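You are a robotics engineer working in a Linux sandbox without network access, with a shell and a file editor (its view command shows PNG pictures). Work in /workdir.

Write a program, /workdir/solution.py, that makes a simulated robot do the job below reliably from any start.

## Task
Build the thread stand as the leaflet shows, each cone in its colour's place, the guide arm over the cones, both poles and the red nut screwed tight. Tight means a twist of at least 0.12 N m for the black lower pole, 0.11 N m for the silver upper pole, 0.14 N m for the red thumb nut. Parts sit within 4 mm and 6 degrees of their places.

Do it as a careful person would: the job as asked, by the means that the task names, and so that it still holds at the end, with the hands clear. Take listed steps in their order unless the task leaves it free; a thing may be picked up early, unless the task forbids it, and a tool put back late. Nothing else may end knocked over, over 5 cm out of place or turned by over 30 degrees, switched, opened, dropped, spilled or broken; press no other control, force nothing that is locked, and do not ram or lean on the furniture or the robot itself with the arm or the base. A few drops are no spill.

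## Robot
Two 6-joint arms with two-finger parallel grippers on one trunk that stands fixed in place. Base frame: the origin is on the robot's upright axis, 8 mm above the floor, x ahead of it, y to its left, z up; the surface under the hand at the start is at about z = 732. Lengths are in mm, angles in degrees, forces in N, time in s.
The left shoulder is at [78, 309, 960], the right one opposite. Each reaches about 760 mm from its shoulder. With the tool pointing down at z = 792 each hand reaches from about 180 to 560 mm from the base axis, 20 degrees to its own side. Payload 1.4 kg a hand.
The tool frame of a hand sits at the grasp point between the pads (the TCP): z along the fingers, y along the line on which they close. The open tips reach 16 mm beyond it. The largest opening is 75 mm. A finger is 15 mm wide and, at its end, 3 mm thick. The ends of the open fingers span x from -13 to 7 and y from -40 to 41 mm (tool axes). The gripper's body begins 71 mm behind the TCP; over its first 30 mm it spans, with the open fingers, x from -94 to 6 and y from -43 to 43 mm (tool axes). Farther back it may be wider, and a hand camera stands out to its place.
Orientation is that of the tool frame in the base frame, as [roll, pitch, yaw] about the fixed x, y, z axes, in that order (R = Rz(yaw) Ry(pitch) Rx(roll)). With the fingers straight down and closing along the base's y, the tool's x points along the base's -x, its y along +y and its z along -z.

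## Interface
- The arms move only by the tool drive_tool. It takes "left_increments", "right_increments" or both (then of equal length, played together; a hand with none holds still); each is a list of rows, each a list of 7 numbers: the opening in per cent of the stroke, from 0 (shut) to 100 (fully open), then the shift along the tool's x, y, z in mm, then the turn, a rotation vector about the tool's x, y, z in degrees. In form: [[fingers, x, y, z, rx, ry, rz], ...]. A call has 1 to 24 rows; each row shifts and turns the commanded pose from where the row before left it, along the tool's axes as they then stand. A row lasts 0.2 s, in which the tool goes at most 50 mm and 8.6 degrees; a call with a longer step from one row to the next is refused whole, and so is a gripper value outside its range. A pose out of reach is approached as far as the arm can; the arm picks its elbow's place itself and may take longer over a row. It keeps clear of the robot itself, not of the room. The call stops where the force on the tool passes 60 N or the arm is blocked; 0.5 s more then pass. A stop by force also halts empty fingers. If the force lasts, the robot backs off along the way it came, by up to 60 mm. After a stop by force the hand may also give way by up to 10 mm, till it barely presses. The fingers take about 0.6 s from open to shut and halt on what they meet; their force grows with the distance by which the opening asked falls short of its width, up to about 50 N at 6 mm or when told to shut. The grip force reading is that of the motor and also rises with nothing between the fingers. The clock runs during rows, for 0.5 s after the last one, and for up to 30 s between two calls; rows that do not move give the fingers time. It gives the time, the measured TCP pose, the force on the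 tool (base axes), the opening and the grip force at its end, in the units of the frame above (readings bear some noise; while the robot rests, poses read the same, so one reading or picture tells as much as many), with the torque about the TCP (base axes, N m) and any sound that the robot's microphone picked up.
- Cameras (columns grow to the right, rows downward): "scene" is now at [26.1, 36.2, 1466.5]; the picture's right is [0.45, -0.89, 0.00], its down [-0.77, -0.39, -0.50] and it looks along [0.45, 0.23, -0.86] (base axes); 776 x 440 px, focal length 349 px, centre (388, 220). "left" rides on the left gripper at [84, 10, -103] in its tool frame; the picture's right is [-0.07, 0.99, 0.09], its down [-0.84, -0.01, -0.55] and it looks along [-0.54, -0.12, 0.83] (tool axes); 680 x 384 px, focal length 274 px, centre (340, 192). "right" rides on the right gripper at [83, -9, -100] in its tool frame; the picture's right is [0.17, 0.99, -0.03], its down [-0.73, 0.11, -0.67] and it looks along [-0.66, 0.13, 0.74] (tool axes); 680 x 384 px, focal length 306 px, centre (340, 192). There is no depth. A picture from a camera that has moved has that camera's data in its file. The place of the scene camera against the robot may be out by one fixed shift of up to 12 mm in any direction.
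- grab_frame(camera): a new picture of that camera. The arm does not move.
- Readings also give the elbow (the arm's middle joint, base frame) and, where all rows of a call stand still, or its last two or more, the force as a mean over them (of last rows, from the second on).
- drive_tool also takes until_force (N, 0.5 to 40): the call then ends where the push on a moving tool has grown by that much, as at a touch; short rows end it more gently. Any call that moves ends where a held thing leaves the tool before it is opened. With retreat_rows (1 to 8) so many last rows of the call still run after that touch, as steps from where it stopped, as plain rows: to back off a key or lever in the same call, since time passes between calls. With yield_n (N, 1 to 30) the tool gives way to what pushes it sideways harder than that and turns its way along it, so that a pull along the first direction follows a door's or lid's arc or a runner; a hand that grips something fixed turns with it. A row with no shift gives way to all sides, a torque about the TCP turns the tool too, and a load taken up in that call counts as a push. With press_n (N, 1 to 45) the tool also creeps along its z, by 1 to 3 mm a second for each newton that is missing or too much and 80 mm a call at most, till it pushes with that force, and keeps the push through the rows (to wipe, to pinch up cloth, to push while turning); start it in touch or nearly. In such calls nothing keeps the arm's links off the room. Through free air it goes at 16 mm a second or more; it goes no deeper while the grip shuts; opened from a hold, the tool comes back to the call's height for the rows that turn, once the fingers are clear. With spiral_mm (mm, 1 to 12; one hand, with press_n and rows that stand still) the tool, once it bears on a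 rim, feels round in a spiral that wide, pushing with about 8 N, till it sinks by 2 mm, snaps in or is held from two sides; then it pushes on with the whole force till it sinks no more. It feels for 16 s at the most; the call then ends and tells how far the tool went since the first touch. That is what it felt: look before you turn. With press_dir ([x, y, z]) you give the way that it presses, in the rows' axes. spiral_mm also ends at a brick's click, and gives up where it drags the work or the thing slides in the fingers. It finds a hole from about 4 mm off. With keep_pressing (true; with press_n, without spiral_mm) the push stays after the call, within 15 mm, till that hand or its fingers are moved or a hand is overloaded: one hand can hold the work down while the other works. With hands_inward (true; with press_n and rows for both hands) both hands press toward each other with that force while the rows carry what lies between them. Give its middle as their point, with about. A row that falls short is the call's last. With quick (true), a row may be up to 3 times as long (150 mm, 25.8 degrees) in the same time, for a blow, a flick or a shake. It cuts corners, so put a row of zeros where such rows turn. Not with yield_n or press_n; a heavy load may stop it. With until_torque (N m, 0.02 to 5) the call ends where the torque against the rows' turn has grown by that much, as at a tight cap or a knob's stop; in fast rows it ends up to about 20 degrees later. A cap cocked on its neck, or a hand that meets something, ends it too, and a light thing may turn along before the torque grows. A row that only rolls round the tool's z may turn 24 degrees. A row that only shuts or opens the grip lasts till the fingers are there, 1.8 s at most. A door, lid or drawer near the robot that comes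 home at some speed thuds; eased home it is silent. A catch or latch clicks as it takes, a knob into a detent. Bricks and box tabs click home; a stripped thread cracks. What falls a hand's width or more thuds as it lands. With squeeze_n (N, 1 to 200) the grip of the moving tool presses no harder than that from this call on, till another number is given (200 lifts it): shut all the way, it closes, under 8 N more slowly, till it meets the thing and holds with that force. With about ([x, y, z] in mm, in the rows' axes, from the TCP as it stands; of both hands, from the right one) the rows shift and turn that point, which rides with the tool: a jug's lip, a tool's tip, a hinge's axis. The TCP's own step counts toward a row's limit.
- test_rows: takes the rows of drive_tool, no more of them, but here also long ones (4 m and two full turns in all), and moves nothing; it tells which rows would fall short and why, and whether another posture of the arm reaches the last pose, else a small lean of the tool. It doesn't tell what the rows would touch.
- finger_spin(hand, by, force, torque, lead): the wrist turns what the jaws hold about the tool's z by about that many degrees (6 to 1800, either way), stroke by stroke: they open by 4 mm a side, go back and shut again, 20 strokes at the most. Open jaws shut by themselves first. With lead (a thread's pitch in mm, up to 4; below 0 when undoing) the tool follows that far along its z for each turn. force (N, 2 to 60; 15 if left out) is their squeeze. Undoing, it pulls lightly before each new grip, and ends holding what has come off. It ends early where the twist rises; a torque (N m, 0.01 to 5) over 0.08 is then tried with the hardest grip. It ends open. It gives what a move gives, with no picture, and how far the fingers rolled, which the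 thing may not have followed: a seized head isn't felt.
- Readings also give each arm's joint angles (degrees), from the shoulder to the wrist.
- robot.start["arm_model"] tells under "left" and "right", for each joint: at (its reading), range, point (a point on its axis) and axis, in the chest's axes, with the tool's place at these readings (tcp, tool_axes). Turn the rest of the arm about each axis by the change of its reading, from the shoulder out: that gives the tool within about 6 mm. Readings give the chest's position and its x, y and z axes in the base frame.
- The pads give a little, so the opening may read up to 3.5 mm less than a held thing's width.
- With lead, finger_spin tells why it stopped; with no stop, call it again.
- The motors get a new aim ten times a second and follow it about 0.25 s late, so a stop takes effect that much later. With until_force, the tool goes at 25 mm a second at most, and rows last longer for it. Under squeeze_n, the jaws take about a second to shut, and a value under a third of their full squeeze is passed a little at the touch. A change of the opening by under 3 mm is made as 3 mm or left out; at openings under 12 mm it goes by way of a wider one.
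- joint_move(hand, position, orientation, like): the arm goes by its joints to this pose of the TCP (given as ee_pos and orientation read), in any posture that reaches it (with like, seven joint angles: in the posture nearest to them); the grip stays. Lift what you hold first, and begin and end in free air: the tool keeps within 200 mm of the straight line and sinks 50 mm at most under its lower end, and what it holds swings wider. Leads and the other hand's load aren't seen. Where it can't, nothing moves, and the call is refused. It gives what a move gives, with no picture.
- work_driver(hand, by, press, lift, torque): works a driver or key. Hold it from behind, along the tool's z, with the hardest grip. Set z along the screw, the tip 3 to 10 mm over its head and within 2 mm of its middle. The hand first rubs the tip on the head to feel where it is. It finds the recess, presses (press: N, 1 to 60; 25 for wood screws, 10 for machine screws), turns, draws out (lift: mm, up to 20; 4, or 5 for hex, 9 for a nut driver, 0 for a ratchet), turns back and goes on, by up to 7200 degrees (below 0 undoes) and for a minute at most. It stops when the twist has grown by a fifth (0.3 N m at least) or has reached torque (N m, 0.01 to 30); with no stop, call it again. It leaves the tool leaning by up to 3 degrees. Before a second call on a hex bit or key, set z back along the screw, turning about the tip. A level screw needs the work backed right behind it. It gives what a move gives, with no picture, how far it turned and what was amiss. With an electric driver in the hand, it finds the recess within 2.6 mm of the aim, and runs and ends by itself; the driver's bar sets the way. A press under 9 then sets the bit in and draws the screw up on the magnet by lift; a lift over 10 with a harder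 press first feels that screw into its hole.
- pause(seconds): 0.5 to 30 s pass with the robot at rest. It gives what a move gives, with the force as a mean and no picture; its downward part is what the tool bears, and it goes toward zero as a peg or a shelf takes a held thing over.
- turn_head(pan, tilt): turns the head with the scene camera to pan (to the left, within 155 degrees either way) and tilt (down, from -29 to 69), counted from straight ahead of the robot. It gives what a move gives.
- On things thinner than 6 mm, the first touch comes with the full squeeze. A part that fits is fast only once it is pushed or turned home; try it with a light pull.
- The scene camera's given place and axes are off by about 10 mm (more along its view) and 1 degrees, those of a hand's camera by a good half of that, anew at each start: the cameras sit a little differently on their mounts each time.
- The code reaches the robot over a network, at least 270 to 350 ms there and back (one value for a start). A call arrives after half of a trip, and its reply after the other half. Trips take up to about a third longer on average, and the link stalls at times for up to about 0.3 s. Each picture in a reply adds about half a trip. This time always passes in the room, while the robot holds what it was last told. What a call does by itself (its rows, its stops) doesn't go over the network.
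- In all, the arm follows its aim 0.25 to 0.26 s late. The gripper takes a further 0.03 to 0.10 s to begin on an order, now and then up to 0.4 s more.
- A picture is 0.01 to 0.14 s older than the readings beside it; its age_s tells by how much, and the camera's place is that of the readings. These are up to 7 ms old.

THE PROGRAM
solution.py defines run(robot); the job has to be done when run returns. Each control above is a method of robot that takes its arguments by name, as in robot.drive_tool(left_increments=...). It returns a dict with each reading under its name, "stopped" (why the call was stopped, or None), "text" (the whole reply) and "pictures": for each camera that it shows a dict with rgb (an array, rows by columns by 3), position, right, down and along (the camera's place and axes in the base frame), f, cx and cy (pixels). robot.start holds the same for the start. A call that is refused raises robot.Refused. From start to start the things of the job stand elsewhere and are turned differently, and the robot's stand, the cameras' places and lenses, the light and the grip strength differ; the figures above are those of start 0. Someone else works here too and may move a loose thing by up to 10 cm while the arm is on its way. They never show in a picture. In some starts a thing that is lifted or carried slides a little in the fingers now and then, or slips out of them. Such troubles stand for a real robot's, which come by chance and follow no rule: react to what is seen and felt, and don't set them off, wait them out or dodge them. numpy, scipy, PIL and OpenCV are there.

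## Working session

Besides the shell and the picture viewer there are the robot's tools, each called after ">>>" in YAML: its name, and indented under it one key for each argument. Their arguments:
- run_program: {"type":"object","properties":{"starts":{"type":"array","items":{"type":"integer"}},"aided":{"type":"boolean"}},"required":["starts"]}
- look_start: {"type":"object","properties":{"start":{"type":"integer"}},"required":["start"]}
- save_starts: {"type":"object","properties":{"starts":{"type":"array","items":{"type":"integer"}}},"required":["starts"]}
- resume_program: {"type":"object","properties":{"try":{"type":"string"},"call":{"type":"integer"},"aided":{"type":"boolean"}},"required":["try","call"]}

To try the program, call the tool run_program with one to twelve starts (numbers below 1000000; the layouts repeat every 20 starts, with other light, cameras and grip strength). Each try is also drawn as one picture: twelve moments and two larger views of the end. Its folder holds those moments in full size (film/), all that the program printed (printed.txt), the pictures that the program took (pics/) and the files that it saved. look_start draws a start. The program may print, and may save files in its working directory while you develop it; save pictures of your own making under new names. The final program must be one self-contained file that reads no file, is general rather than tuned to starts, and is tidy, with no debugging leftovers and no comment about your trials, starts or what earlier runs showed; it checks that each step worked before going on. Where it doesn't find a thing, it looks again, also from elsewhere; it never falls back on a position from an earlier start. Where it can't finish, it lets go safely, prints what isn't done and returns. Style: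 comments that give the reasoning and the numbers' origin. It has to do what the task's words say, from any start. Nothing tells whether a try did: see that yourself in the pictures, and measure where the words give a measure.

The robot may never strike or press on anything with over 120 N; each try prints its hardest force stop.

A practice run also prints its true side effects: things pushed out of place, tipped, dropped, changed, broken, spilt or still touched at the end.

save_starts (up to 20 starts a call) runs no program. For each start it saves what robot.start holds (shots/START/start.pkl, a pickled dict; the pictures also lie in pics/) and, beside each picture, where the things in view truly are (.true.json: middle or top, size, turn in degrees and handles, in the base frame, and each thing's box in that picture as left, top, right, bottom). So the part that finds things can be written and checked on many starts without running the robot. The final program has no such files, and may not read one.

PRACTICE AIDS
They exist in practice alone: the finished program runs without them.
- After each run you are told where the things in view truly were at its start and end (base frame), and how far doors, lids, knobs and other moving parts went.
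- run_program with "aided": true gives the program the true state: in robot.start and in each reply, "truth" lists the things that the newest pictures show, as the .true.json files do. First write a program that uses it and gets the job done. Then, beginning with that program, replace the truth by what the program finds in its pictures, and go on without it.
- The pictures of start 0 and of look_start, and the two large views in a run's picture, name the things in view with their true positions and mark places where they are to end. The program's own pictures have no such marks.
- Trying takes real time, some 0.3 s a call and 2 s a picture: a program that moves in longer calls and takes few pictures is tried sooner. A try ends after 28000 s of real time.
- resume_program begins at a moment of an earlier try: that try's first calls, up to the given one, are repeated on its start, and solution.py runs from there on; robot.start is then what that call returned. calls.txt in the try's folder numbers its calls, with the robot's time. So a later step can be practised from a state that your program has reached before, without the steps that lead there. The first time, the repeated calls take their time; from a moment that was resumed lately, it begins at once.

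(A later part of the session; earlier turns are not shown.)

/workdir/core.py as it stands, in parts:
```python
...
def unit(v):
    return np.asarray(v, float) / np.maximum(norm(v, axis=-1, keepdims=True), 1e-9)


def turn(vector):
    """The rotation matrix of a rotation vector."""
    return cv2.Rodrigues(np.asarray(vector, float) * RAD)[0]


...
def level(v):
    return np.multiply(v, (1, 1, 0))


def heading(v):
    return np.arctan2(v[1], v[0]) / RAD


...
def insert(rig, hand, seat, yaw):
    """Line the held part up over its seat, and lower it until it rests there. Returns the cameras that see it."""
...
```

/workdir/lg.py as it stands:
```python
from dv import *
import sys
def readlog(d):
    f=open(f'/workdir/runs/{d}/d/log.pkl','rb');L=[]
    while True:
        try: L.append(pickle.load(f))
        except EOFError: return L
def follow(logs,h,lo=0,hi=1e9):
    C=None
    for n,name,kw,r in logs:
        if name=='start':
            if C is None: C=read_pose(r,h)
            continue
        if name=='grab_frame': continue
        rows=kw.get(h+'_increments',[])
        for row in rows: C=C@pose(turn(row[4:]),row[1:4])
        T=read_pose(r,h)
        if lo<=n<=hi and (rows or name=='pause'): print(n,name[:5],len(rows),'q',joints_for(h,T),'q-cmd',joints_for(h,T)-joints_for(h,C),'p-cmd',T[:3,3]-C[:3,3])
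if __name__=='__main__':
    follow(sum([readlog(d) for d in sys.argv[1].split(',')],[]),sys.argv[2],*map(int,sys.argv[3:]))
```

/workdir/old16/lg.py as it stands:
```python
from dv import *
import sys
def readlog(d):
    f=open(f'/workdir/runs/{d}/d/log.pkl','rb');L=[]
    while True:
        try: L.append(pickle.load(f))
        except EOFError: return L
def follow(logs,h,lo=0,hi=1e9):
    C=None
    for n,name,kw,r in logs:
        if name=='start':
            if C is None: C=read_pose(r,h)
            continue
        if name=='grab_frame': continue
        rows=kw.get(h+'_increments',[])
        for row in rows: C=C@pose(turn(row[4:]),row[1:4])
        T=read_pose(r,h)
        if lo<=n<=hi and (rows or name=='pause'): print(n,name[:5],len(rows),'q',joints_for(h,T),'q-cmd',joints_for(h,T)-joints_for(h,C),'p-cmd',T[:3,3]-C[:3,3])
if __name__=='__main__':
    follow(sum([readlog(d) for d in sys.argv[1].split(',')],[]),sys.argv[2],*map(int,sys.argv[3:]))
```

>>> run_program:
  starts: [109,110,111,112,113,114,115,116,117,118]
  aided: true

```text
start 109: the program ran to its end; ended at 234 s after 107 calls; force stops 0; side effects: none; picture: runs/017_start109/film.png
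truly, at the start (base frame, mm): steel spindle middle [402.0, -232.0, 792.0], turned 156.0 degrees; black cone dish middle [482.0, 333.0, 741.0], turned -6.0 degrees; white cone centre middle [389.0, 195.0, 747.0], turned -46.0 degrees; teal thread cone middle [399.0, 285.0, 784.0], turned 149.0 degrees; steel spindle middle [428.0, -271.0, 792.0], turned 55.0 degrees; black cone dish middle [499.0, 459.0, 741.0], turned -153.0 degrees; white cone centre middle [450.0, 171.0, 747.0], turned -21.0 degrees; cream thread cone middle [611.0, 352.0, 784.0], turned -34.0 degrees; steel spindle middle [455.0, -310.0, 792.0], turned -60.0 degrees; black cone dish middle [698.0, 483.0, 741.0], turned 43.0 degrees; white cone centre middle [338.0, 372.0, 747.0], turned -76.0 degrees; orange thread cone middle [641.0, 248.0, 784.0], turned -106.0 degrees; green guide arm middle [329.0, 43.0, 742.0], turned -94.0 degrees; pink thread eyelet middle [448.0, 50.0, 739.0], turned -179.0 degrees; pink thread eyelet middle [306.0, -66.0, 739.0], turned -136.0 degrees; pink thread eyelet middle [627.0, -187.0, 739.0], turned -50.0 degrees
truly, at the end (base frame, mm): steel spindle middle [402.0, -232.0, 792.0], turned 156.0 degrees; black cone dish middle [482.0, 333.0, 741.0], turned -6.0 degrees; white cone centre middle [389.0, 195.0, 747.0], turned -46.0 degrees; teal thread cone middle [399.0, 285.0, 784.0], turned 149.0 degrees; steel spindle middle [428.0, -271.0, 792.0], turned 55.0 degrees; black cone dish middle [499.0, 459.0, 741.0], turned -153.0 degrees; white cone centre middle [450.0, 171.0, 747.0], turned -21.0 degrees; cream thread cone middle [611.0, 352.0, 784.0], turned -34.0 degrees; steel spindle middle [455.0, -310.0, 792.0], turned -60.0 degrees; black cone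 dish middle [698.0, 483.0, 741.0], turned 43.0 degrees; white cone centre middle [338.0, 372.0, 747.0], turned -76.0 degrees; orange thread cone middle [641.0, 248.0, 784.0], turned -106.0 degrees; green guide arm middle [329.0, 43.0, 742.0], turned -94.0 degrees; pink thread eyelet middle [306.0, -66.0, 739.0], turned -136.0 degrees; black lower pole middle [505.0, -280.0, 818.0], turned -146.0 degrees; silver upper pole middle [481.0, -225.0, 817.0], turned 105.0 degrees
failed 2 Trouble('the lower pole is no longer where it was')

start 110: the program ran to its end; ended at 2216 s after 1187 calls; force stops 0; side effects: none; picture: runs/017_start110/film.png
truly, at the start (base frame, mm): steel spindle middle [488.0, -85.0, 805.0], turned -149.0 degrees; black cone dish middle [327.0, 501.0, 755.0], turned 88.0 degrees; white cone centre middle [264.0, 381.0, 760.0], turned 169.0 degrees; orange thread cone middle [412.0, 523.0, 798.0], turned 138.0 degrees; steel spindle middle [482.0, -131.0, 805.0], turned 153.0 degrees; black cone dish middle [415.0, 605.0, 755.0], turned 108.0 degrees; white cone centre middle [284.0, 305.0, 760.0], turned -62.0 degrees; teal thread cone middle [518.0, 484.0, 798.0], turned -149.0 degrees; steel spindle middle [475.0, -177.0, 805.0], turned -20.0 degrees; black cone dish middle [512.0, 407.0, 755.0], turned -68.0 degrees; white cone centre middle [374.0, 313.0, 760.0], turned 74.0 degrees; cream thread cone middle [341.0, 375.0, 798.0], turned -52.0 degrees; green guide arm middle [337.0, 121.0, 756.0], turned 89.0 degrees; pink thread eyelet middle [527.0, -17.0, 753.0], turned -84.0 degrees; pink thread eyelet middle [360.0, -140.0, 753.0], turned 2.0 degrees; pink thread eyelet middle [618.0, -217.0, 753.0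], turned -119.0 degrees
truly, at the end (base frame, mm): black cone dish middle [502.0, 177.0, 773.0], turned 84.0 degrees; orange thread cone middle [468.0, 249.0, 820.0], turned 104.0 degrees; black cone dish middle [539.0, 103.0, 773.0], turned 134.0 degrees; teal thread cone middle [504.0, 177.0, 820.0], turned 178.0 degrees; black cone dish middle [466.0, 250.0, 773.0], turned -134.0 degrees; cream thread cone middle [540.0, 103.0, 820.0], turned -96.0 degrees; green guide arm middle [534.0, 193.0, 998.0], turned -64.0 degrees; pink thread eyelet middle [502.0, 177.0, 996.0], turned -79.0 degrees; pink thread eyelet middle [537.0, 103.0, 996.0], turned 1.0 degrees; pink thread eyelet middle [467.0, 251.0, 996.0], turned -22.0 degrees; black lower pole middle [566.0, 208.0, 838.0], turned -25.0 degrees; silver upper pole middle [566.0, 208.0, 954.0], turned -42.0 degrees; red thumb nut middle [566.0, 208.0, 1015.0], turned 42.0 degrees; brass rivet cap middle [324.0, 806.0, 756.0], turned -86.0 degrees; brass rivet cap middle [367.0, 809.0, 756.0], turned -86.0 degrees; brass rivet cap middle [364.0, 854.0, 756.0], turned -86.0 degrees
built

start 111: the program ran to its end; ended at 2216 s after 1261 calls; force stops 0; side effects: none; picture: runs/017_start111/film.png
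truly, at the start (base frame, mm): steel spindle middle [326.0, -199.0, 804.0], turned 152.0 degrees; black cone dish middle [227.0, 566.0, 753.0], turned 25.0 degrees; white cone centre middle [279.0, 111.0, 759.0], turned 117.0 degrees; teal thread cone middle [274.0, 391.0, 796.0], turned 11.0 degrees; steel spindle middle [330.0, -246.0, 804.0], turned -99.0 degrees; black cone dish middle [335.0, 510.0, 753.0], turned -88.0 degrees; white cone centre middle [260.0, 232.0, 759.0], turned 179.0 degrees; cream thread cone middle [289.0, 315.0, 796.0], turned -4.0 degrees; steel spindle middle [335.0, -293.0, 804.0], turned -82.0 degrees; black cone dish middle [521.0, 360.0, 753.0], turned -81.0 degrees; white cone centre middle [534.0, 530.0, 759.0], turned -80.0 degrees; orange thread cone middle [359.0, 347.0, 796.0], turned 69.0 degrees; green guide arm middle [290.0, -33.0, 754.0], turned -80.0 degrees; pink thread eyelet middle [439.0, -240.0, 751.0], turned -117.0 degrees; pink thread eyelet middle [236.0, 9.0, 756.0], turned -161.0 degrees; pink thread eyelet middle [567.0, -61.0, 751.0], turned 44.0 degrees
truly, at the end (base frame, mm): black cone dish middle [472.0, 182.0, 772.0], turned -85.0 degrees; teal thread cone middle [473.0, 181.0, 819.0], turned -81.0 degrees; black cone dish middle [462.0, 18.0, 772.0], turned -141.0 degrees; cream thread cone middle [468.0, 99.0, 819.0], turned -98.0 degrees; black cone dish middle [467.0, 100.0, 772.0], turned -145.0 degrees; orange thread cone middle [464.0, 18.0, 819.0], turned -3.0 degrees; green guide arm middle [503.0, 98.0, 999.0], turned -94.0 degrees; pink thread eyelet middle [472.0, 182.0, 996.0], turned -56.0 degrees; pink thread eyelet middle [467.0, 100.0, 996.0], turned 159.0 degrees; pink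 thread eyelet middle [462.0, 18.0, 996.0], turned 55.0 degrees; black lower pole middle [539.0, 96.0, 837.0], turned 146.0 degrees; silver upper pole middle [539.0, 96.0, 954.0], turned 87.0 degrees; red thumb nut middle [539.0, 96.0, 1016.0], turned -87.0 degrees; brass rivet cap middle [262.0, 732.0, 753.0], turned -74.0 degrees; brass rivet cap middle [307.0, 745.0, 753.0], turned -74.0 degrees; brass rivet cap middle [251.0, 771.0, 753.0], turned -74.0 degrees
built

start 112: the program ran to its end; ended at 2420 s after 1370 calls; force stops 0; side effects: none; picture: runs/017_start112/film.png
truly, at the start (base frame, mm): steel spindle middle [459.0, -92.0, 807.0], turned -145.0 degrees; black cone dish middle [391.0, 454.0, 755.0], turned 149.0 degrees; white cone centre middle [456.0, 615.0, 760.0], turned -30.0 degrees; teal thread cone middle [540.0, 317.0, 800.0], turned 13.0 degrees; steel spindle middle [454.0, -141.0, 807.0], turned -30.0 degrees; black cone dish middle [655.0, 648.0, 755.0], turned -13.0 degrees; white cone centre middle [387.0, 661.0, 760.0], turned -112.0 degrees; cream thread cone middle [365.0, 280.0, 800.0], turned -88.0 degrees; steel spindle middle [450.0, -190.0, 807.0], turned 160.0 degrees; black cone dish middle [634.0, 461.0, 755.0], turned -88.0 degrees; white cone centre middle [636.0, 352.0, 760.0], turned 169.0 degrees; orange thread cone middle [513.0, 498.0, 800.0], turned 30.0 degrees; green guide arm middle [362.0, 143.0, 756.0], turned -81.0 degrees; pink thread eyelet middle [599.0, 49.0, 753.0], turned 89.0 degrees; pink thread eyelet middle [462.0, -295.0, 753.0], turned -40.0 degrees; pink thread eyelet middle [306.0, -233.0, 753.0], turned -104.0 degrees
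truly, at the end (base frame, mm): black cone dish middle [497.0, 216.0, 774.0], turned 154.0 degrees; teal thread cone middle [497.0, 216.0, 823.0], turned 4.0 degrees; black cone dish middle [487.0, 132.0, 774.0], turned -61.0 degrees; cream thread cone middle [488.0, 131.0, 823.0], turned -106.0 degrees; black cone dish middle [477.0, 45.0, 774.0], turned -146.0 degrees; orange thread cone middle [477.0, 45.0, 823.0], turned -18.0 degrees; green guide arm middle [524.0, 127.0, 1010.0], turned -98.0 degrees; pink thread eyelet middle [499.0, 218.0, 1007.0], turned 74.0 degrees; pink thread eyelet middle [488.0, 133.0, 1007.0], turned 12.0 degrees; pink thread eyelet middle [475.0, 48.0, 1007.0], turned -74.0 degrees; black lower pole middle [561.0, 122.0, 842.0], turned -116.0 degrees; silver upper pole middle [561.0, 122.0, 964.0], turned -110.0 degrees; red thumb nut middle [561.0, 122.0, 1028.0], turned -169.0 degrees
built

start 113: the program ran to its end; ended at 2070 s after 1184 calls; force stops 0; side effects: none; picture: runs/017_start113/film.png
truly, at the start (base frame, mm): steel spindle middle [470.0, -41.0, 803.0], turned -175.0 degrees; black cone dish middle [328.0, 587.0, 751.0], turned 171.0 degrees; white cone centre middle [433.0, 673.0, 756.0], turned 167.0 degrees; teal thread cone middle [709.0, 256.0, 796.0], turned -74.0 degrees; steel spindle middle [473.0, -90.0, 803.0], turned -115.0 degrees; black cone dish middle [469.0, 501.0, 751.0], turned 163.0 degrees; white cone centre middle [488.0, 368.0, 756.0], turned -90.0 degrees; cream thread cone middle [387.0, 477.0, 796.0], turned 12.0 degrees; steel spindle middle [476.0, -139.0, 803.0], turned 179.0 degrees; black cone dish middle [598.0, 608.0, 751.0], turned -153.0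 degrees; white cone centre middle [594.0, 405.0, 756.0], turned 87.0 degrees; orange thread cone middle [325.0, 406.0, 796.0], turned 49.0 degrees; green guide arm middle [396.0, 144.0, 752.0], turned -79.0 degrees; pink thread eyelet middle [698.0, 159.0, 749.0], turned 58.0 degrees; pink thread eyelet middle [678.0, 5.0, 749.0], turned 152.0 degrees; pink thread eyelet middle [343.0, 55.0, 749.0], turned -133.0 degrees
truly, at the end (base frame, mm): black cone dish middle [603.0, 260.0, 770.0], turned 116.0 degrees; teal thread cone middle [604.0, 259.0, 819.0], turned -58.0 degrees; black cone dish middle [554.0, 190.0, 770.0], turned -161.0 degrees; cream thread cone middle [555.0, 190.0, 819.0], turned -34.0 degrees; black cone dish middle [505.0, 119.0, 770.0], turned 152.0 degrees; orange thread cone middle [507.0, 118.0, 819.0], turned -16.0 degrees; green guide arm middle [584.0, 167.0, 1007.0], turned -124.0 degrees; pink thread eyelet middle [678.0, 5.0, 749.0], turned 152.0 degrees; pink thread eyelet middle [602.0, 260.0, 1004.0], turned -97.0 degrees; black lower pole middle [615.0, 146.0, 839.0], turned 44.0 degrees; silver upper pole middle [615.0, 146.0, 960.0], turned 34.0 degrees; red thumb nut middle [615.0, 146.0, 1025.0], turned -161.0 degrees; brass rivet cap middle [355.0, 808.0, 751.0], turned -131.0 degrees; brass rivet cap middle [322.0, 837.0, 751.0], turned -131.0 degrees; red ankle cap middle [415.0, 810.0, 751.0], turned -131.0 degrees; brass rivet cap middle [382.0, 839.0, 751.0], turned -131.0 degrees
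failed 24 Trouble('no hand can bring a eyelet to its seat')

start 114: the program ran to its end; ended at 269 s after 170 calls; force stops 0; side effects: none; picture: runs/017_start114/film.png
truly, at the start (base frame, mm): steel spindle middle [463.0, -120.0, 802.0], turned 57.0 degrees; black cone dish middle [400.0, 579.0, 749.0], turned -41.0 degrees; white cone centre middle [359.0, 279.0, 755.0], turned -6.0 degrees; teal thread cone middle [523.0, 342.0, 794.0], turned 151.0 degrees; steel spindle middle [462.0, -169.0, 802.0], turned -26.0 degrees; black cone dish middle [543.0, 527.0, 749.0], turned -122.0 degrees; white cone centre middle [419.0, 303.0, 755.0], turned 40.0 degrees; cream thread cone middle [655.0, 365.0, 794.0], turned -108.0 degrees; steel spindle middle [460.0, -218.0, 802.0], turned 67.0 degrees; black cone dish middle [644.0, 472.0, 749.0], turned 171.0 degrees; white cone centre middle [667.0, 655.0, 755.0], turned 145.0 degrees; orange thread cone middle [371.0, 421.0, 794.0], turned -132.0 degrees; green guide arm middle [387.0, 95.0, 750.0], turned -78.0 degrees; pink thread eyelet middle [388.0, -48.0, 747.0], turned 61.0 degrees; pink thread eyelet middle [584.0, -29.0, 747.0], turned -73.0 degrees; pink thread eyelet middle [608.0, -309.0, 747.0], turned 32.0 degrees
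truly, at the end (base frame, mm): steel spindle middle [463.0, -120.0, 802.0], turned 57.0 degrees; black cone dish middle [400.0, 579.0, 749.0], turned -41.0 degrees; white cone centre middle [359.0, 279.0, 755.0], turned -6.0 degrees; teal thread cone middle [523.0, 342.0, 794.0], turned 151.0 degrees; steel spindle middle [462.0, -169.0, 802.0], turned -26.0 degrees; black cone dish middle [543.0, 527.0, 749.0], turned -122.0 degrees; white cone centre middle [419.0, 303.0, 755.0], turned 40.0 degrees; cream thread cone middle [655.0, 365.0, 794.0], turned -108.0 degrees; steel spindle middle [460.0, -218.0, 802.0], turned 67.0 degrees; black cone dish middle [644.0, 472.0, 749.0], turned 171.0 degrees; white cone centre middle [667.0, 655.0, 755.0], turned 145.0 degrees; orange thread cone middle [371.0, 421.0, 794.0], turned -132.0 degrees; green guide arm middle [387.0, 95.0, 750.0], turned -78.0 degrees; pink thread eyelet middle [388.0, -48.0, 747.0], turned 61.0 degrees; pink thread eyelet middle [584.0, -29.0, 747.0], turned -73.0 degrees; pink thread eyelet middle [608.0, -309.0, 747.0], turned 32.0 degrees
failed 2 Trouble('no hand can bring a lower pole to its seat')

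start 115: the program ran to its end; ended at 1501 s after 775 calls; force stops 0; side effects: none; picture: runs/017_start115/film.png
truly, at the start (base frame, mm): steel spindle middle [500.0, -165.0, 810.0], turned -109.0 degrees; black cone dish middle [540.0, 399.0, 757.0], turned -123.0 degrees; white cone centre middle [415.0, 352.0, 763.0], turned 101.0 degrees; teal thread cone middle [401.0, 579.0, 802.0], turned 87.0 degrees; steel spindle middle [478.0, -209.0, 810.0], turned -40.0 degrees; black cone dish middle [504.0, 548.0, 757.0], turned -85.0 degrees; white cone centre middle [639.0, 342.0, 763.0], turned -108.0 degrees; orange thread cone middle [627.0, 649.0, 802.0], turned -81.0 degrees; steel spindle middle [456.0, -252.0, 810.0], turned -169.0 degrees; black cone dish middle [623.0, 522.0, 757.0], turned -100.0 degrees; white cone centre middle [675.0, -25.0, 763.0], turned -13.0 degrees; cream thread cone middle [395.0, 449.0, 802.0], turned 155.0 degrees; green guide arm middle [387.0, 153.0, 758.0], turned -95.0 degrees; pink thread eyelet middle [383.0, -31.0, 755.0], turned 106.0 degrees; pink thread eyelet middle [666.0, -161.0, 755.0], turned 121.0 degrees; pink thread eyelet middle [538.0, -133.0, 755.0], turned 84.0 degrees
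truly, at the end (base frame, mm): black cone dish middle [562.0, 30.0, 777.0], turned 156.0 degrees; teal thread cone middle [624.0, 188.0, 826.0], turned 36.0 degrees; black cone dish middle [623.0, 189.0, 777.0], turned -177.0 degrees; orange thread cone middle [594.0, 111.0, 826.0], turned -132.0 degrees; black cone dish middle [593.0, 110.0, 777.0], turned -160.0 degrees; cream thread cone middle [563.0, 30.0, 826.0], turned 104.0 degrees; green guide arm middle [387.0, 153.0, 758.0], turned -95.0 degrees; black lower pole middle [662.0, 83.0, 845.0], turned -16.0 degrees; silver upper pole middle [662.0, 83.0, 966.0], turned 91.0 degrees; red thumb nut middle [380.0, -275.0, 778.0], turned -143.0 degrees
failed 18 Trouble('no hand can bring a guide arm to its seat')

start 116: the program ran to its end; ended at 120 s after 64 calls; force stops 0; side effects: none; picture: runs/017_start116/film.png
truly, at the start (base frame, mm): steel spindle middle [406.0, -237.0, 796.0], turned 84.0 degrees; black cone dish middle [458.0, 491.0, 746.0], turned 2.0 degrees; white cone centre middle [321.0, 210.0, 751.0], turned 70.0 degrees; teal thread cone middle [474.0, 324.0, 789.0], turned -180.0 degrees; steel spindle middle [401.0, -284.0, 796.0], turned 19.0 degrees; black cone dish middle [555.0, 508.0, 746.0], turned -103.0 degrees; white cone centre middle [498.0, 259.0, 751.0], turned -35.0 degrees; cream thread cone middle [593.0, 172.0, 789.0], turned -53.0 degrees; steel spindle middle [396.0, -331.0, 796.0], turned -53.0 degrees; black cone dish middle [565.0, 389.0, 746.0], turned -118.0 degrees; white cone centre middle [571.0, 278.0, 751.0], turned -170.0 degrees; orange thread cone middle [349.0, 359.0, 789.0], turned -83.0 degrees; green guide arm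 middle [308.0, 3.0, 747.0], turned -95.0 degrees; pink thread eyelet middle [301.0, 1.0, 749.0], turned 31.0 degrees; pink thread eyelet middle [431.0, -440.0, 744.0], turned 84.0 degrees; pink thread eyelet middle [352.0, -146.0, 744.0], turned 129.0 degrees
truly, at the end (base frame, mm): steel spindle middle [406.0, -237.0, 796.0], turned 84.0 degrees; black cone dish middle [458.0, 491.0, 746.0], turned 2.0 degrees; white cone centre middle [321.0, 210.0, 751.0], turned 70.0 degrees; teal thread cone middle [474.0, 324.0, 789.0], turned -180.0 degrees; steel spindle middle [401.0, -284.0, 796.0], turned 19.0 degrees; black cone dish middle [555.0, 508.0, 746.0], turned -103.0 degrees; white cone centre middle [498.0, 259.0, 751.0], turned -35.0 degrees; cream thread cone middle [593.0, 172.0, 789.0], turned -53.0 degrees; steel spindle middle [396.0, -331.0, 796.0], turned -53.0 degrees; black cone dish middle [565.0, 389.0, 746.0], turned -118.0 degrees; white cone centre middle [571.0, 278.0, 751.0], turned -170.0 degrees; orange thread cone middle [349.0, 359.0, 789.0], turned -83.0 degrees; green guide arm middle [308.0, 3.0, 747.0], turned -95.0 degrees; pink thread eyelet middle [301.0, 1.0, 749.0], turned 31.0 degrees; pink thread eyelet middle [431.0, -440.0, 744.0], turned 84.0 degrees; pink thread eyelet middle [352.0, -146.0, 744.0], turned 129.0 degrees
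failed 1 Trouble("the cones' colours can't be read from the leaflet")

start 117: the program ran to its end; ended at 1002 s after 604 calls; force stops 0; side effects: none; picture: runs/017_start117/film.png
truly, at the start (base frame, mm): steel spindle middle [481.0, -47.0, 796.0], turned 157.0 degrees; black cone dish middle [420.0, 570.0, 744.0], turned 3.0 degrees; white cone centre middle [471.0, 417.0, 750.0], turned 171.0 degrees; cream thread cone middle [397.0, 414.0, 788.0], turned 84.0 degrees; steel spindle middle [483.0, -95.0, 796.0], turned -171.0 degrees; black cone dish middle [545.0, 663.0, 744.0], turned 176.0 degrees; white cone centre middle [521.0, 520.0, 750.0], turned 61.0 degrees; orange thread cone middle [710.0, 350.0, 788.0], turned 49.0 degrees; steel spindle middle [485.0, -142.0, 796.0], turned 92.0 degrees; black cone dish middle [653.0, 494.0, 744.0], turned -42.0 degrees; white cone centre middle [681.0, 118.0, 750.0], turned -76.0 degrees; teal thread cone middle [555.0, 416.0, 788.0], turned -36.0 degrees; green guide arm middle [376.0, 159.0, 745.0], turned -88.0 degrees; pink thread eyelet middle [484.0, -303.0, 743.0], turned 118.0 degrees; pink thread eyelet middle [366.0, 72.0, 743.0], turned 16.0 degrees; pink thread eyelet middle [451.0, 22.0, 743.0], turned 100.0 degrees
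truly, at the end (base frame, mm): steel spindle middle [555.0, 106.0, 792.0], turned 174.0 degrees; black cone dish middle [555.0, 106.0, 764.0], turned -61.0 degrees; white cone centre middle [555.0, 106.0, 787.0], turned 128.0 degrees; cream thread cone middle [397.0, 414.0, 788.0], turned 84.0 degrees; steel spindle middle [560.0, 191.0, 792.0], turned -144.0 degrees; black cone dish middle [560.0, 191.0, 764.0], turned 123.0 degrees; white cone centre middle [560.0, 191.0, 787.0], turned 29.0 degrees; orange thread cone middle [710.0, 350.0, 788.0], turned 49.0 degrees; steel spindle middle [564.0, 275.0, 792.0], turned 143.0 degrees; black cone dish middle [565.0, 275.0, 764.0], turned -15.0 degrees; white cone centre middle [681.0, 118.0, 750.0], turned -76.0 degrees; teal thread cone middle [555.0, 416.0, 788.0], turned -36.0 degrees; green guide arm middle [376.0, 159.0, 745.0], turned -88.0 degrees; pink thread eyelet middle [484.0, -303.0, 743.0], turned 118.0 degrees; pink thread eyelet middle [366.0, 72.0, 743.0], turned 16.0 degrees; pink thread eyelet middle [451.0, 22.0, 743.0], turned 100.0 degrees
failed 12 Trouble('no hand can bring a centre to its seat')

start 118: the program ran to its end; ended at 2163 s after 1205 calls; force stops 0; side effects: none; picture: runs/017_start118/film.png
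truly, at the start (base frame, mm): steel spindle middle [345.0, -260.0, 807.0], turned 9.0 degrees; black cone dish middle [277.0, 486.0, 756.0], turned -124.0 degrees; white cone centre middle [258.0, 139.0, 762.0], turned -104.0 degrees; teal thread cone middle [393.0, 463.0, 799.0], turned -7.0 degrees; steel spindle middle [328.0, -304.0, 807.0], turned -158.0 degrees; black cone dish middle [284.0, 293.0, 756.0], turned -130.0 degrees; white cone centre middle [475.0, 222.0, 762.0], turned -66.0 degrees; orange thread cone middle [503.0, 344.0, 799.0], turned -158.0 degrees; steel spindle middle [312.0, -348.0, 807.0], turned -89.0 degrees; black cone dish middle [558.0, 414.0, 756.0], turned 173.0 degrees; white cone centre middle [379.0, 354.0, 762.0], turned 43.0 degrees; cream thread cone middle [192.0, 330.0, 799.0], turned 136.0 degrees; green guide arm middle [239.0, -66.0, 757.0], turned 139.0 degrees; pink thread eyelet middle [279.0, 65.0, 754.0], turned -135.0 degrees; pink thread eyelet middle [524.0, -321.0, 754.0], turned -90.0 degrees; pink thread eyelet middle [535.0, -149.0, 754.0], turned 26.0 degrees
truly, at the end (base frame, mm): black cone dish middle [422.0, -10.0, 775.0], turned -153.0 degrees; teal thread cone middle [407.0, 69.0, 822.0], turned -67.0 degrees; black cone dish middle [437.0, -91.0, 775.0], turned -148.0 degrees; orange thread cone middle [423.0, -10.0, 822.0], turned 155.0 degrees; black cone dish middle [407.0, 71.0, 775.0], turned -157.0 degrees; cream thread cone middle [438.0, -91.0, 822.0], turned 47.0 degrees; green guide arm middle [457.0, -4.0, 1001.0], turned -79.0 degrees; pink thread eyelet middle [438.0, -92.0, 999.0], turned -176.0 degrees; pink thread eyelet middle [422.0, -11.0, 999.0], turned -49.0 degrees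; pink thread eyelet middle [407.0, 70.0, 999.0], turned 47.0 degrees; black lower pole middle [493.0, 3.0, 840.0], turned 1.0 degrees; silver upper pole middle [493.0, 3.0, 957.0], turned -113.0 degrees; red thumb nut middle [493.0, 3.0, 1019.0], turned -20.0 degrees; red ankle cap middle [349.0, 743.0, 756.0], turned -123.0 degrees; green rivet tray middle [326.0, 782.0, 752.0], turned -123.0 degrees; parts rack middle [322.0, -327.0, 770.0], turned -110.0 degrees
built
```

```bash
cd /workdir; rm -rf old17; mkdir old17; cp core.py full.py dv.py rec.py old17/; for s in 109 114 116; do echo "=== $s"; cut -c1-170 runs/017_start$s/d/out.txt | head -40; done; for s in 113 115 117; do echo "=== $s"; grep -n "!!\|forgot \[(" runs/017_start$s/d/out.txt | cut -c1-150| head -14; done
```

```text
=== 109
8 refit spindle 0.2 mm 0.1 deg 0.25>1.00
8 refit spindle 0.2 mm 1.0 deg 0.25>0.93
8 refit spindle 0.3 mm 0.3 deg 0.08>1.00
37 forgot [('upper pole', [475.0, -255.0])] found 13
49 forgot [] found 0
49 ('teal cone', 'cream cone', 'orange cone') [] foot [564.02   9.13 735.6 ] size [0.98]
49 == done 0  t=88 real 65 cpu 6
50 forgot [('lower pole', [337.0, 844.0])] found 19
52 lower pole [ 462.07 -509.51  743.69] 267 Hold(hand='right', height=95, bite=11, pitch=108, side=None) [[   0.83    0.55    0.  ]
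 [ 336.99 -115.34  743.69]]
55 forgot [('lower pole', [462.0, -510.0])] found 2
55 !! Trying again: the lower pole is no longer where it was
57 forgot [('lower pole', [433.0, -540.0])] found 19
59 lower pole [ 448.09 -510.44  743.64] 265 Hold(hand='right', height=95, bite=11, pitch=108, side=None) [[   0.83    0.55    0.  ]
 [ 336.98 -115.35  743.64]]
62 forgot [('lower pole', [448.0, -511.0])] found 2
62 !! Trying again: the lower pole is no longer where it was
64 forgot [('lower pole', [430.0, -540.0])] found 19
68 lower pole [ 593.23 -332.75  764.05] 262 Hold(hand='right', height=95, bite=11, pitch=-78, side=None) [[ -0.79  -0.62   0.  ]
 [440.06  -0.56 743.56]]
71 forgot [('lower pole', [593.0, -333.0])] found 13
71 !! Trying again: the lower pole is no longer where it was
74 forgot [('lower pole', [501.0, -271.0])] found 19
76 lower pole [ 452.39 -639.64  743.51] 100 Hold(hand='right', height=95, bite=11, pitch=54, side=None) True
79 forgot [('lower pole', [452.0, -640.0])] found 2
79 !! Trying again: the lower pole is no longer where it was
81 forgot [('lower pole', [433.0, -539.0])] found 19
83 lower pole [ 452.5  -638.95  743.55] 100 Hold(hand='right', height=95, bite=11, pitch=54, side=None) True
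86 forgot [('lower pole', [453.0, -639.0])] found 2
86 !! Trying again: the lower pole is no longer where it was
89 lower pole [ 431.42 -537.98  735.44] 8 Hold(hand='right', height=95, bite=11, pitch=48, side=None) True
92 forgot [('lower pole', [431.0, -538.0])] found 6
92 !! Trying again: the lower pole is no longer where it was
94 forgot [('lower pole', [502.0, -270.0])] found 19
96 lower pole [ 452.36 -637.25  743.39] 99 Hold(hand='right', height=95, bite=11, pitch=54, side=None) True
99 forgot [('lower pole', [452.0, -637.0])] found 2
99 !! Trying again: the lower pole is no longer where it was
102 lower pole [ 433.58 -540.11  735.25] 8 Hold(hand='right', height=95, bite=11, pitch=48, side=None) True
105 forgot [('lower pole', [434.0, -540.0])] found 6
105 FAILED Traceback (most recent call last):
=== 114
6 refit upper pole 13.5 mm 0.0 deg 0.49>0.81
49 ('teal cone', 'cream cone', 'orange cone') [] foot [618.99 146.07 740.7 ] size [1.02]
49 == done 0  t=82 real 66 cpu 5
50 forgot [('lower pole', [329.0, 901.0])] found 19
60 refit upper pole 8.9 mm 0.0 deg 0.43>0.75
62 !! Trying again: no hand can bring a lower pole to its seat
65 forgot [('lower pole', [892.0, -246.0])] found 20
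77 !! Trying again: no hand can bring a lower pole to its seat
80 forgot [('lower pole', [911.0, -252.0])] found 20
92 !! Trying again: no hand can bring a lower pole to its seat
95 forgot [('lower pole', [919.0, -256.0])] found 20
107 !! Trying again: no hand can bring a lower pole to its seat
110 forgot [('lower pole', [903.0, -257.0])] found 20
122 !! Trying again: no hand can bring a lower pole to its seat
125 forgot [('lower pole', [912.0, -264.0])] found 20
137 !! Trying again: no hand can bring a lower pole to its seat
140 forgot [('lower pole', [900.0, -243.0])] found 20
152 !! Trying again: no hand can bring a lower pole to its seat
155 forgot [('lower pole', [915.0, -257.0])] found 20
167 FAILED Traceback (most recent call last):
  File "/workdir/full.py", line 57, in go
    for _ in build(rig): pass
             ~~~~~^^^^^
  File "/workdir/core.py", line 2313, in build
    lower = persist(rig, fit_part, seat)
  File "/workdir/full.py", line 43, in g
    r=f(rig,*a,**k);S['res'].append(r)
  File "/workdir/core.py", line 2234, in persist
    return step(rig, *arguments)
  File "/workdir/core.py", line 2275, in fit_part
    raise Trouble("no hand can bring a %s to its seat" % kind)
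core.Trouble: no hand can bring a lower pole to its seat

170 forgot [('lower pole', [888.0, -254.0])] found 20
170 == done end t=269 real 220 cpu 23
=== 116
8 refit spindle 0.4 mm 0.6 deg 0.19>0.78
8 refit spindle 0.1 mm 0.2 deg 0.12>1.00
8 refit spindle 0.5 mm 0.4 deg 0.14>1.00
12 refit upper pole 5.1 mm 0.0 deg 0.19>0.88
22 forgot [('lower pole', [477.0, -342.0])] found 7
60 FAILED Traceback (most recent call last):
  File "/workdir/full.py", line 57, in go
    for _ in build(rig): pass
             ~~~~~^^^^^
  File "/workdir/core.py", line 2309, in build
    cones = survey(rig)
  File "/workdir/full.py", line 43, in g
    r=f(rig,*a,**k);S['res'].append(r)
  File "/workdir/core.py", line 1665, in survey
    raise Trouble("the cones' colours can't be read from the leaflet")
core.Trouble: the cones' colours can't be read from the leaflet

64 == done end t=119 real 90 cpu 7
=== 113
1:48 forgot [('nut', [437.0, -195.0])] found 20
32:206 forgot [('nut', [427.0, -206.0])] found 9
242:1166 !! Trying again: no hand can bring a eyelet to its seat
243:1171 !! Trying again: no hand can bring a eyelet to its seat
244:1173 !! Trying again: no hand can bring a eyelet to its seat
245:1175 !! Trying again: no hand can bring a eyelet to its seat
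246:1177 !! Trying again: no hand can bring a eyelet to its seat
247:1179 !! Trying again: no hand can bring a eyelet to its seat
248:1181 !! Trying again: no hand can bring a eyelet to its seat
=== 115
1:47 forgot [('eyelet', [374.0, -27.0])] found 20
132:617 !! Trying again: the upper pole sits beside its seat
155:758 !! Trying again: no hand can bring a guide arm to its seat
156:762 !! Trying again: no hand can bring a guide arm to its seat
157:764 !! Trying again: no hand can bring a guide arm to its seat
158:766 !! Trying again: no hand can bring a guide arm to its seat
159:768 !! Trying again: no hand can bring a guide arm to its seat
160:770 !! Trying again: no hand can bring a guide arm to its seat
161:772 !! Trying again: no hand can bring a guide arm to its seat
=== 117
114:586 !! Trying again: no hand can bring a centre to its seat
115:591 !! Trying again: no hand can bring a centre to its seat
116:593 !! Trying again: no hand can bring a centre to its seat
117:595 !! Trying again: no hand can bring a centre to its seat
118:597 !! Trying again: no hand can bring a centre to its seat
119:599 !! Trying again: no hand can bring a centre to its seat
120:601 !! Trying again: no hand can bring a centre to its seat
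```

```bash
cd /workdir; cat mont.py; ls runs/017_start114/d | head -70 | tr '\n' ' '; python3 mont.py /tmp/m.jpg 2 0.55 runs/017_start109/d/o0050.jpg runs/017_start114/d/o0050.jpg runs/017_start116/d/o0008.jpg  runs/017_start109/d/o0071.jpg
```

```text
import sys,cv2,numpy as np
# mont.py out cols scale files...
out,cols,sc=sys.argv[1],int(sys.argv[2]),float(sys.argv[3]); ims=[]
for f in sys.argv[4:]:
    crop=None
    if '@' in f: f,c=f.split('@'); crop=[int(v) for v in c.split(',')]
    import glob; f=sorted(glob.glob(f))[0]; im=cv2.imread(f)
    if crop: im=im[crop[1]:crop[3],crop[0]:crop[2]]
    im=cv2.resize(im,None,fx=sc,fy=sc,interpolation=cv2.INTER_CUBIC if sc>1 else cv2.INTER_AREA)
    cv2.putText(im,f.split('/')[-1][:-4],(4,14),0,0.45,(0,255,255),1); ims.append(im)
H=max(i.shape[0] for i in ims);W=max(i.shape[1] for i in ims)
M=np.zeros((H*-(-len(ims)//cols),W*cols,3),np.uint8)
for k,im in enumerate(ims): M[k//cols*H:k//cols*H+im.shape[0],k%cols*W:k%cols*W+im.shape[1]]=im
cv2.imwrite(out,M)
0000_left.png 0000_right.png 0000_scene.png 0004_scene.png 0006_scene.png 0008_scene.png 0010_left.png 0012_left.png 0014_left.png 0016_left.png 0018_left.png 0020_left.png 0022_left.png 0024_left.png 0028_right.png 0030_right.png 0032_right.png 0034_right.png 0036_right.png 0038_right.png 0040_right.png 0042_right.png 0047_scene.png 0049_left.png 0050_scene.png 0052_scene.png 0054_scene.png 0056_scene.png 0058_left.png 0060_left.png 0062_left.png 0065_scene.png 0066_scene.png 0067_scene.png 0069_scene.png 0071_scene.png 0073_left.png 0075_left.png 0077_left.png 0080_scene.png 0081_scene.png 0082_scene.png 0084_scene.png 0086_scene.png 0088_left.png 0090_left.png 0092_left.png 0095_scene.png 0096_scene.png 0097_scene.png 0099_scene.png 0101_scene.png 0103_left.png 0105_left.png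 0107_left.png 0110_scene.png 0111_scene.png 0112_scene.png 0114_scene.png 0116_scene.png 0118_left.png 0120_left.png 0122_left.png 0125_scene.png 0126_scene.png 0127_scene.png 0129_scene.png 0131_scene.png 0133_left.png 0135_left.png 
```

View /tmp/m.jpg

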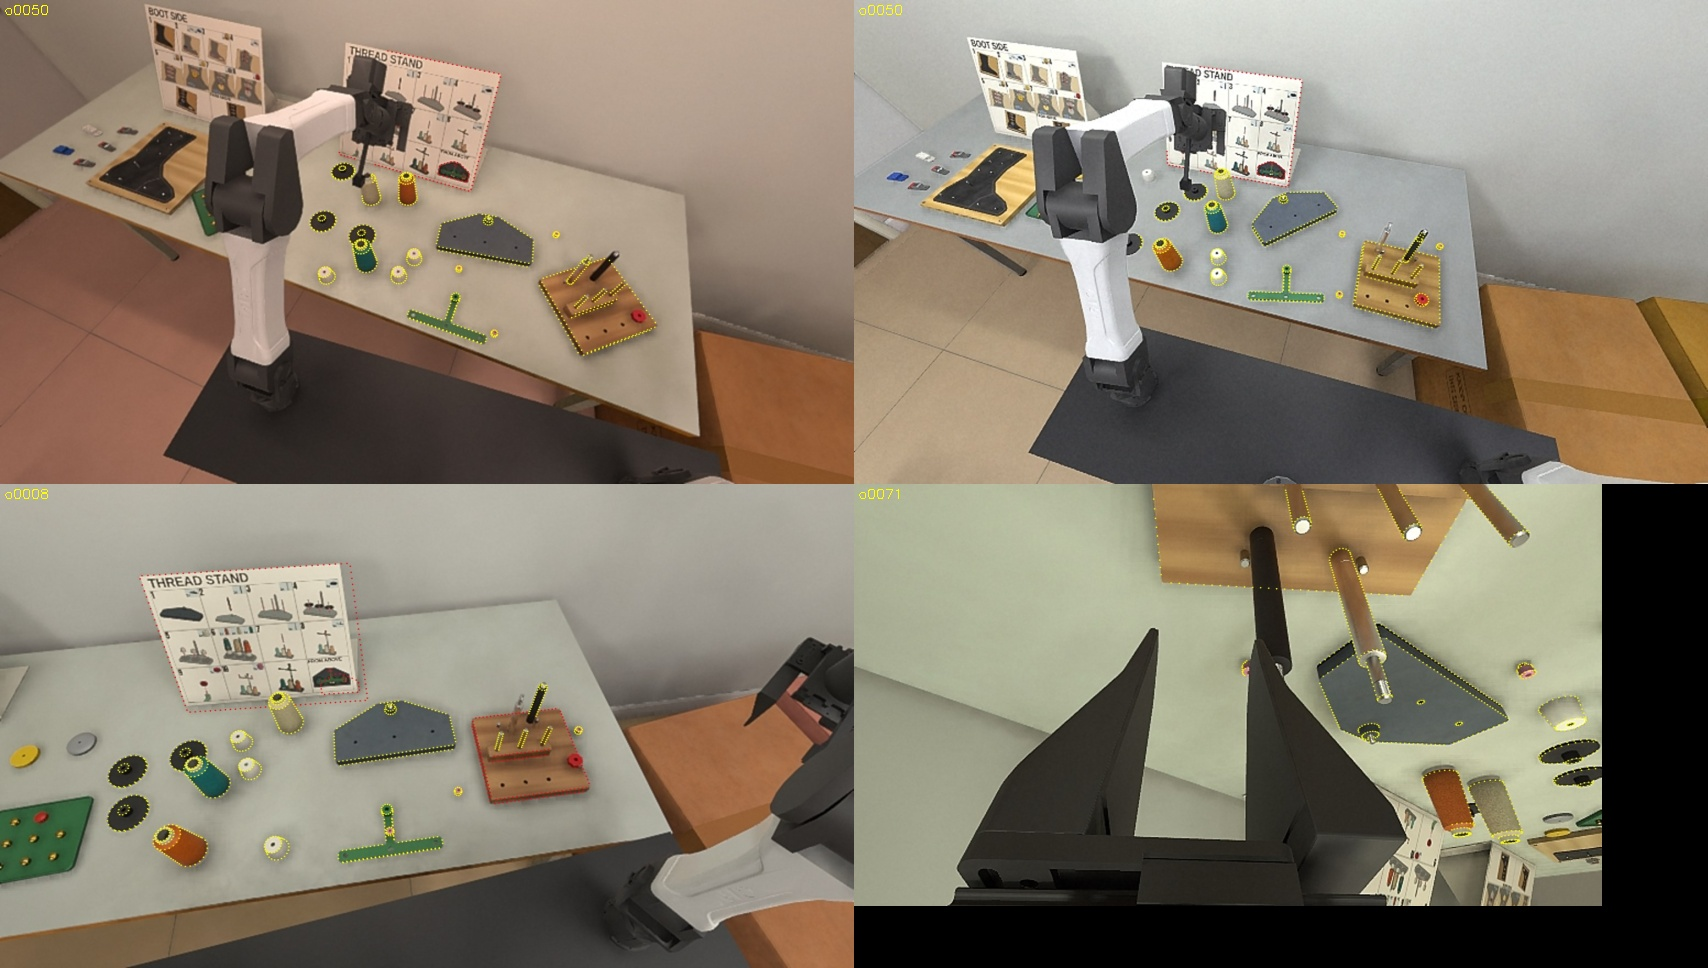

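```bash
cd /workdir; cat > /tmp/p.py <<'E'
import sys; sys.path.insert(0,'/workdir')
from lg import *
import json
def rel(T,tag):
    d={}
    for t in T: d.setdefault(t['name'],[]).append(t)
    sp=d.get('steel spindle',[])
    if len(sp)==3 and ('black lower pole' in d or 'silver upper pole' in d or 'red thumb nut' in d):
        a,b=np.array(sp[0]['centre']),np.array(sp[2]['centre']); x=unit(level(b-a)); s=norm(b-a)/95.6
        if abs(s-1)>0.1: return False
        R=turn(Z*heading(x)); o=a-R@np.array([-71.7,-2.3,0])*s
        print(tag,*[f"{k[:5]} {((np.array(d[k][0]['centre'])-o)@R/s).round()}" for k in ('black lower pole','silver upper pole','red thumb nut') if k in d]); return 'black lower pole' in d and 'silver upper pole' in d
for d in sorted(glob.glob('runs/01[67]*')):
    for x in readlog(d[5:])[:70]:
        if x[3].get('truth') and 'black lower pole' in str(x[3]['truth']) and 'silver upper' in str(x[3]['truth']) and rel(x[3]['truth'],d[5:]): break
E
python3 /tmp/p.py; cat t1.py | head -40; cat rp.py | head -40
```

```text
016_start103 black [-22.  63.  26.] silve [50. 62. 25.] red t [ 70. -53. -31.]
016_start105 black [-43.  83.  27.] silve [20. 72. 26.]
016_start106 black [27. 60. 26.] silve [-37.  44.  25.] red t [ 67. -58. -32.]
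017_start109 black [27. 57. 26.] silve [-33.  68.  25.]
017_start110 black [22. 68. 27.] silve [-63.  78.  26.]
017_start112 black [27. 83. 26.] silve [-64.  51.  25.]
017_start114 black [17. 71. 26.] silve [-63.  71.  25.]
017_start115 black [-68.  55.  26.] silve [45. 49. 25.]
017_start118 black [-375.   47.   63.] silve [-70.  63.  25.]
from dv import *
import tr,sys
for i in map(int,sys.argv[1:]):
    s=pickle.load(open(f'shots/{i}/start.pkl','rb'));t0=time.time();w=World(s);v=w.view('scene',s['pictures']['scene']);find_table(w,v);find_missing(w,v)
    E,miss=compare(w,tr.truth(i));o=read_colour_order(w,v) if w.one('leaflet') else 'noleaf'
    print(i,round(time.time()-t0,1),E.mean(0),abs(E-np.median(E,0)).max(0),'miss',miss,'lack',[k for k,n in KIT.items() if len(w.all(k))<n],o and ''.join(x[0] for x in o),w.one('foot').pose()[:2,3],round(heading(w.one('foot').pose()[:3,1])))
    cv2.imwrite(f'v/s{i}.png',overlay(w,v))
from lg import *
def replay(rig,d,lo=0,hi=1e9):
    "yields (n,name,kw,reply,view or None) with the arms updated"
    for n,name,kw,r in readlog(d):
        if name=='start' or n<=lo: continue
        if n>hi: return
        v=None
        if name=='grab_frame':
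            c=kw['camera'];p=dict(r['pictures'][c]);p['rgb']=cv2.imread(f'/workdir/runs/{d}/'+p['rgb'])[...,::-1];v=rig.world.view(c,p)
        else:
            rig.reply=r
            for h,a in rig.arms.items(): a.moved_to(read_pose(r,h));a.gap=r[h+'_finger_gap']
        yield n,name,kw,r,v
```

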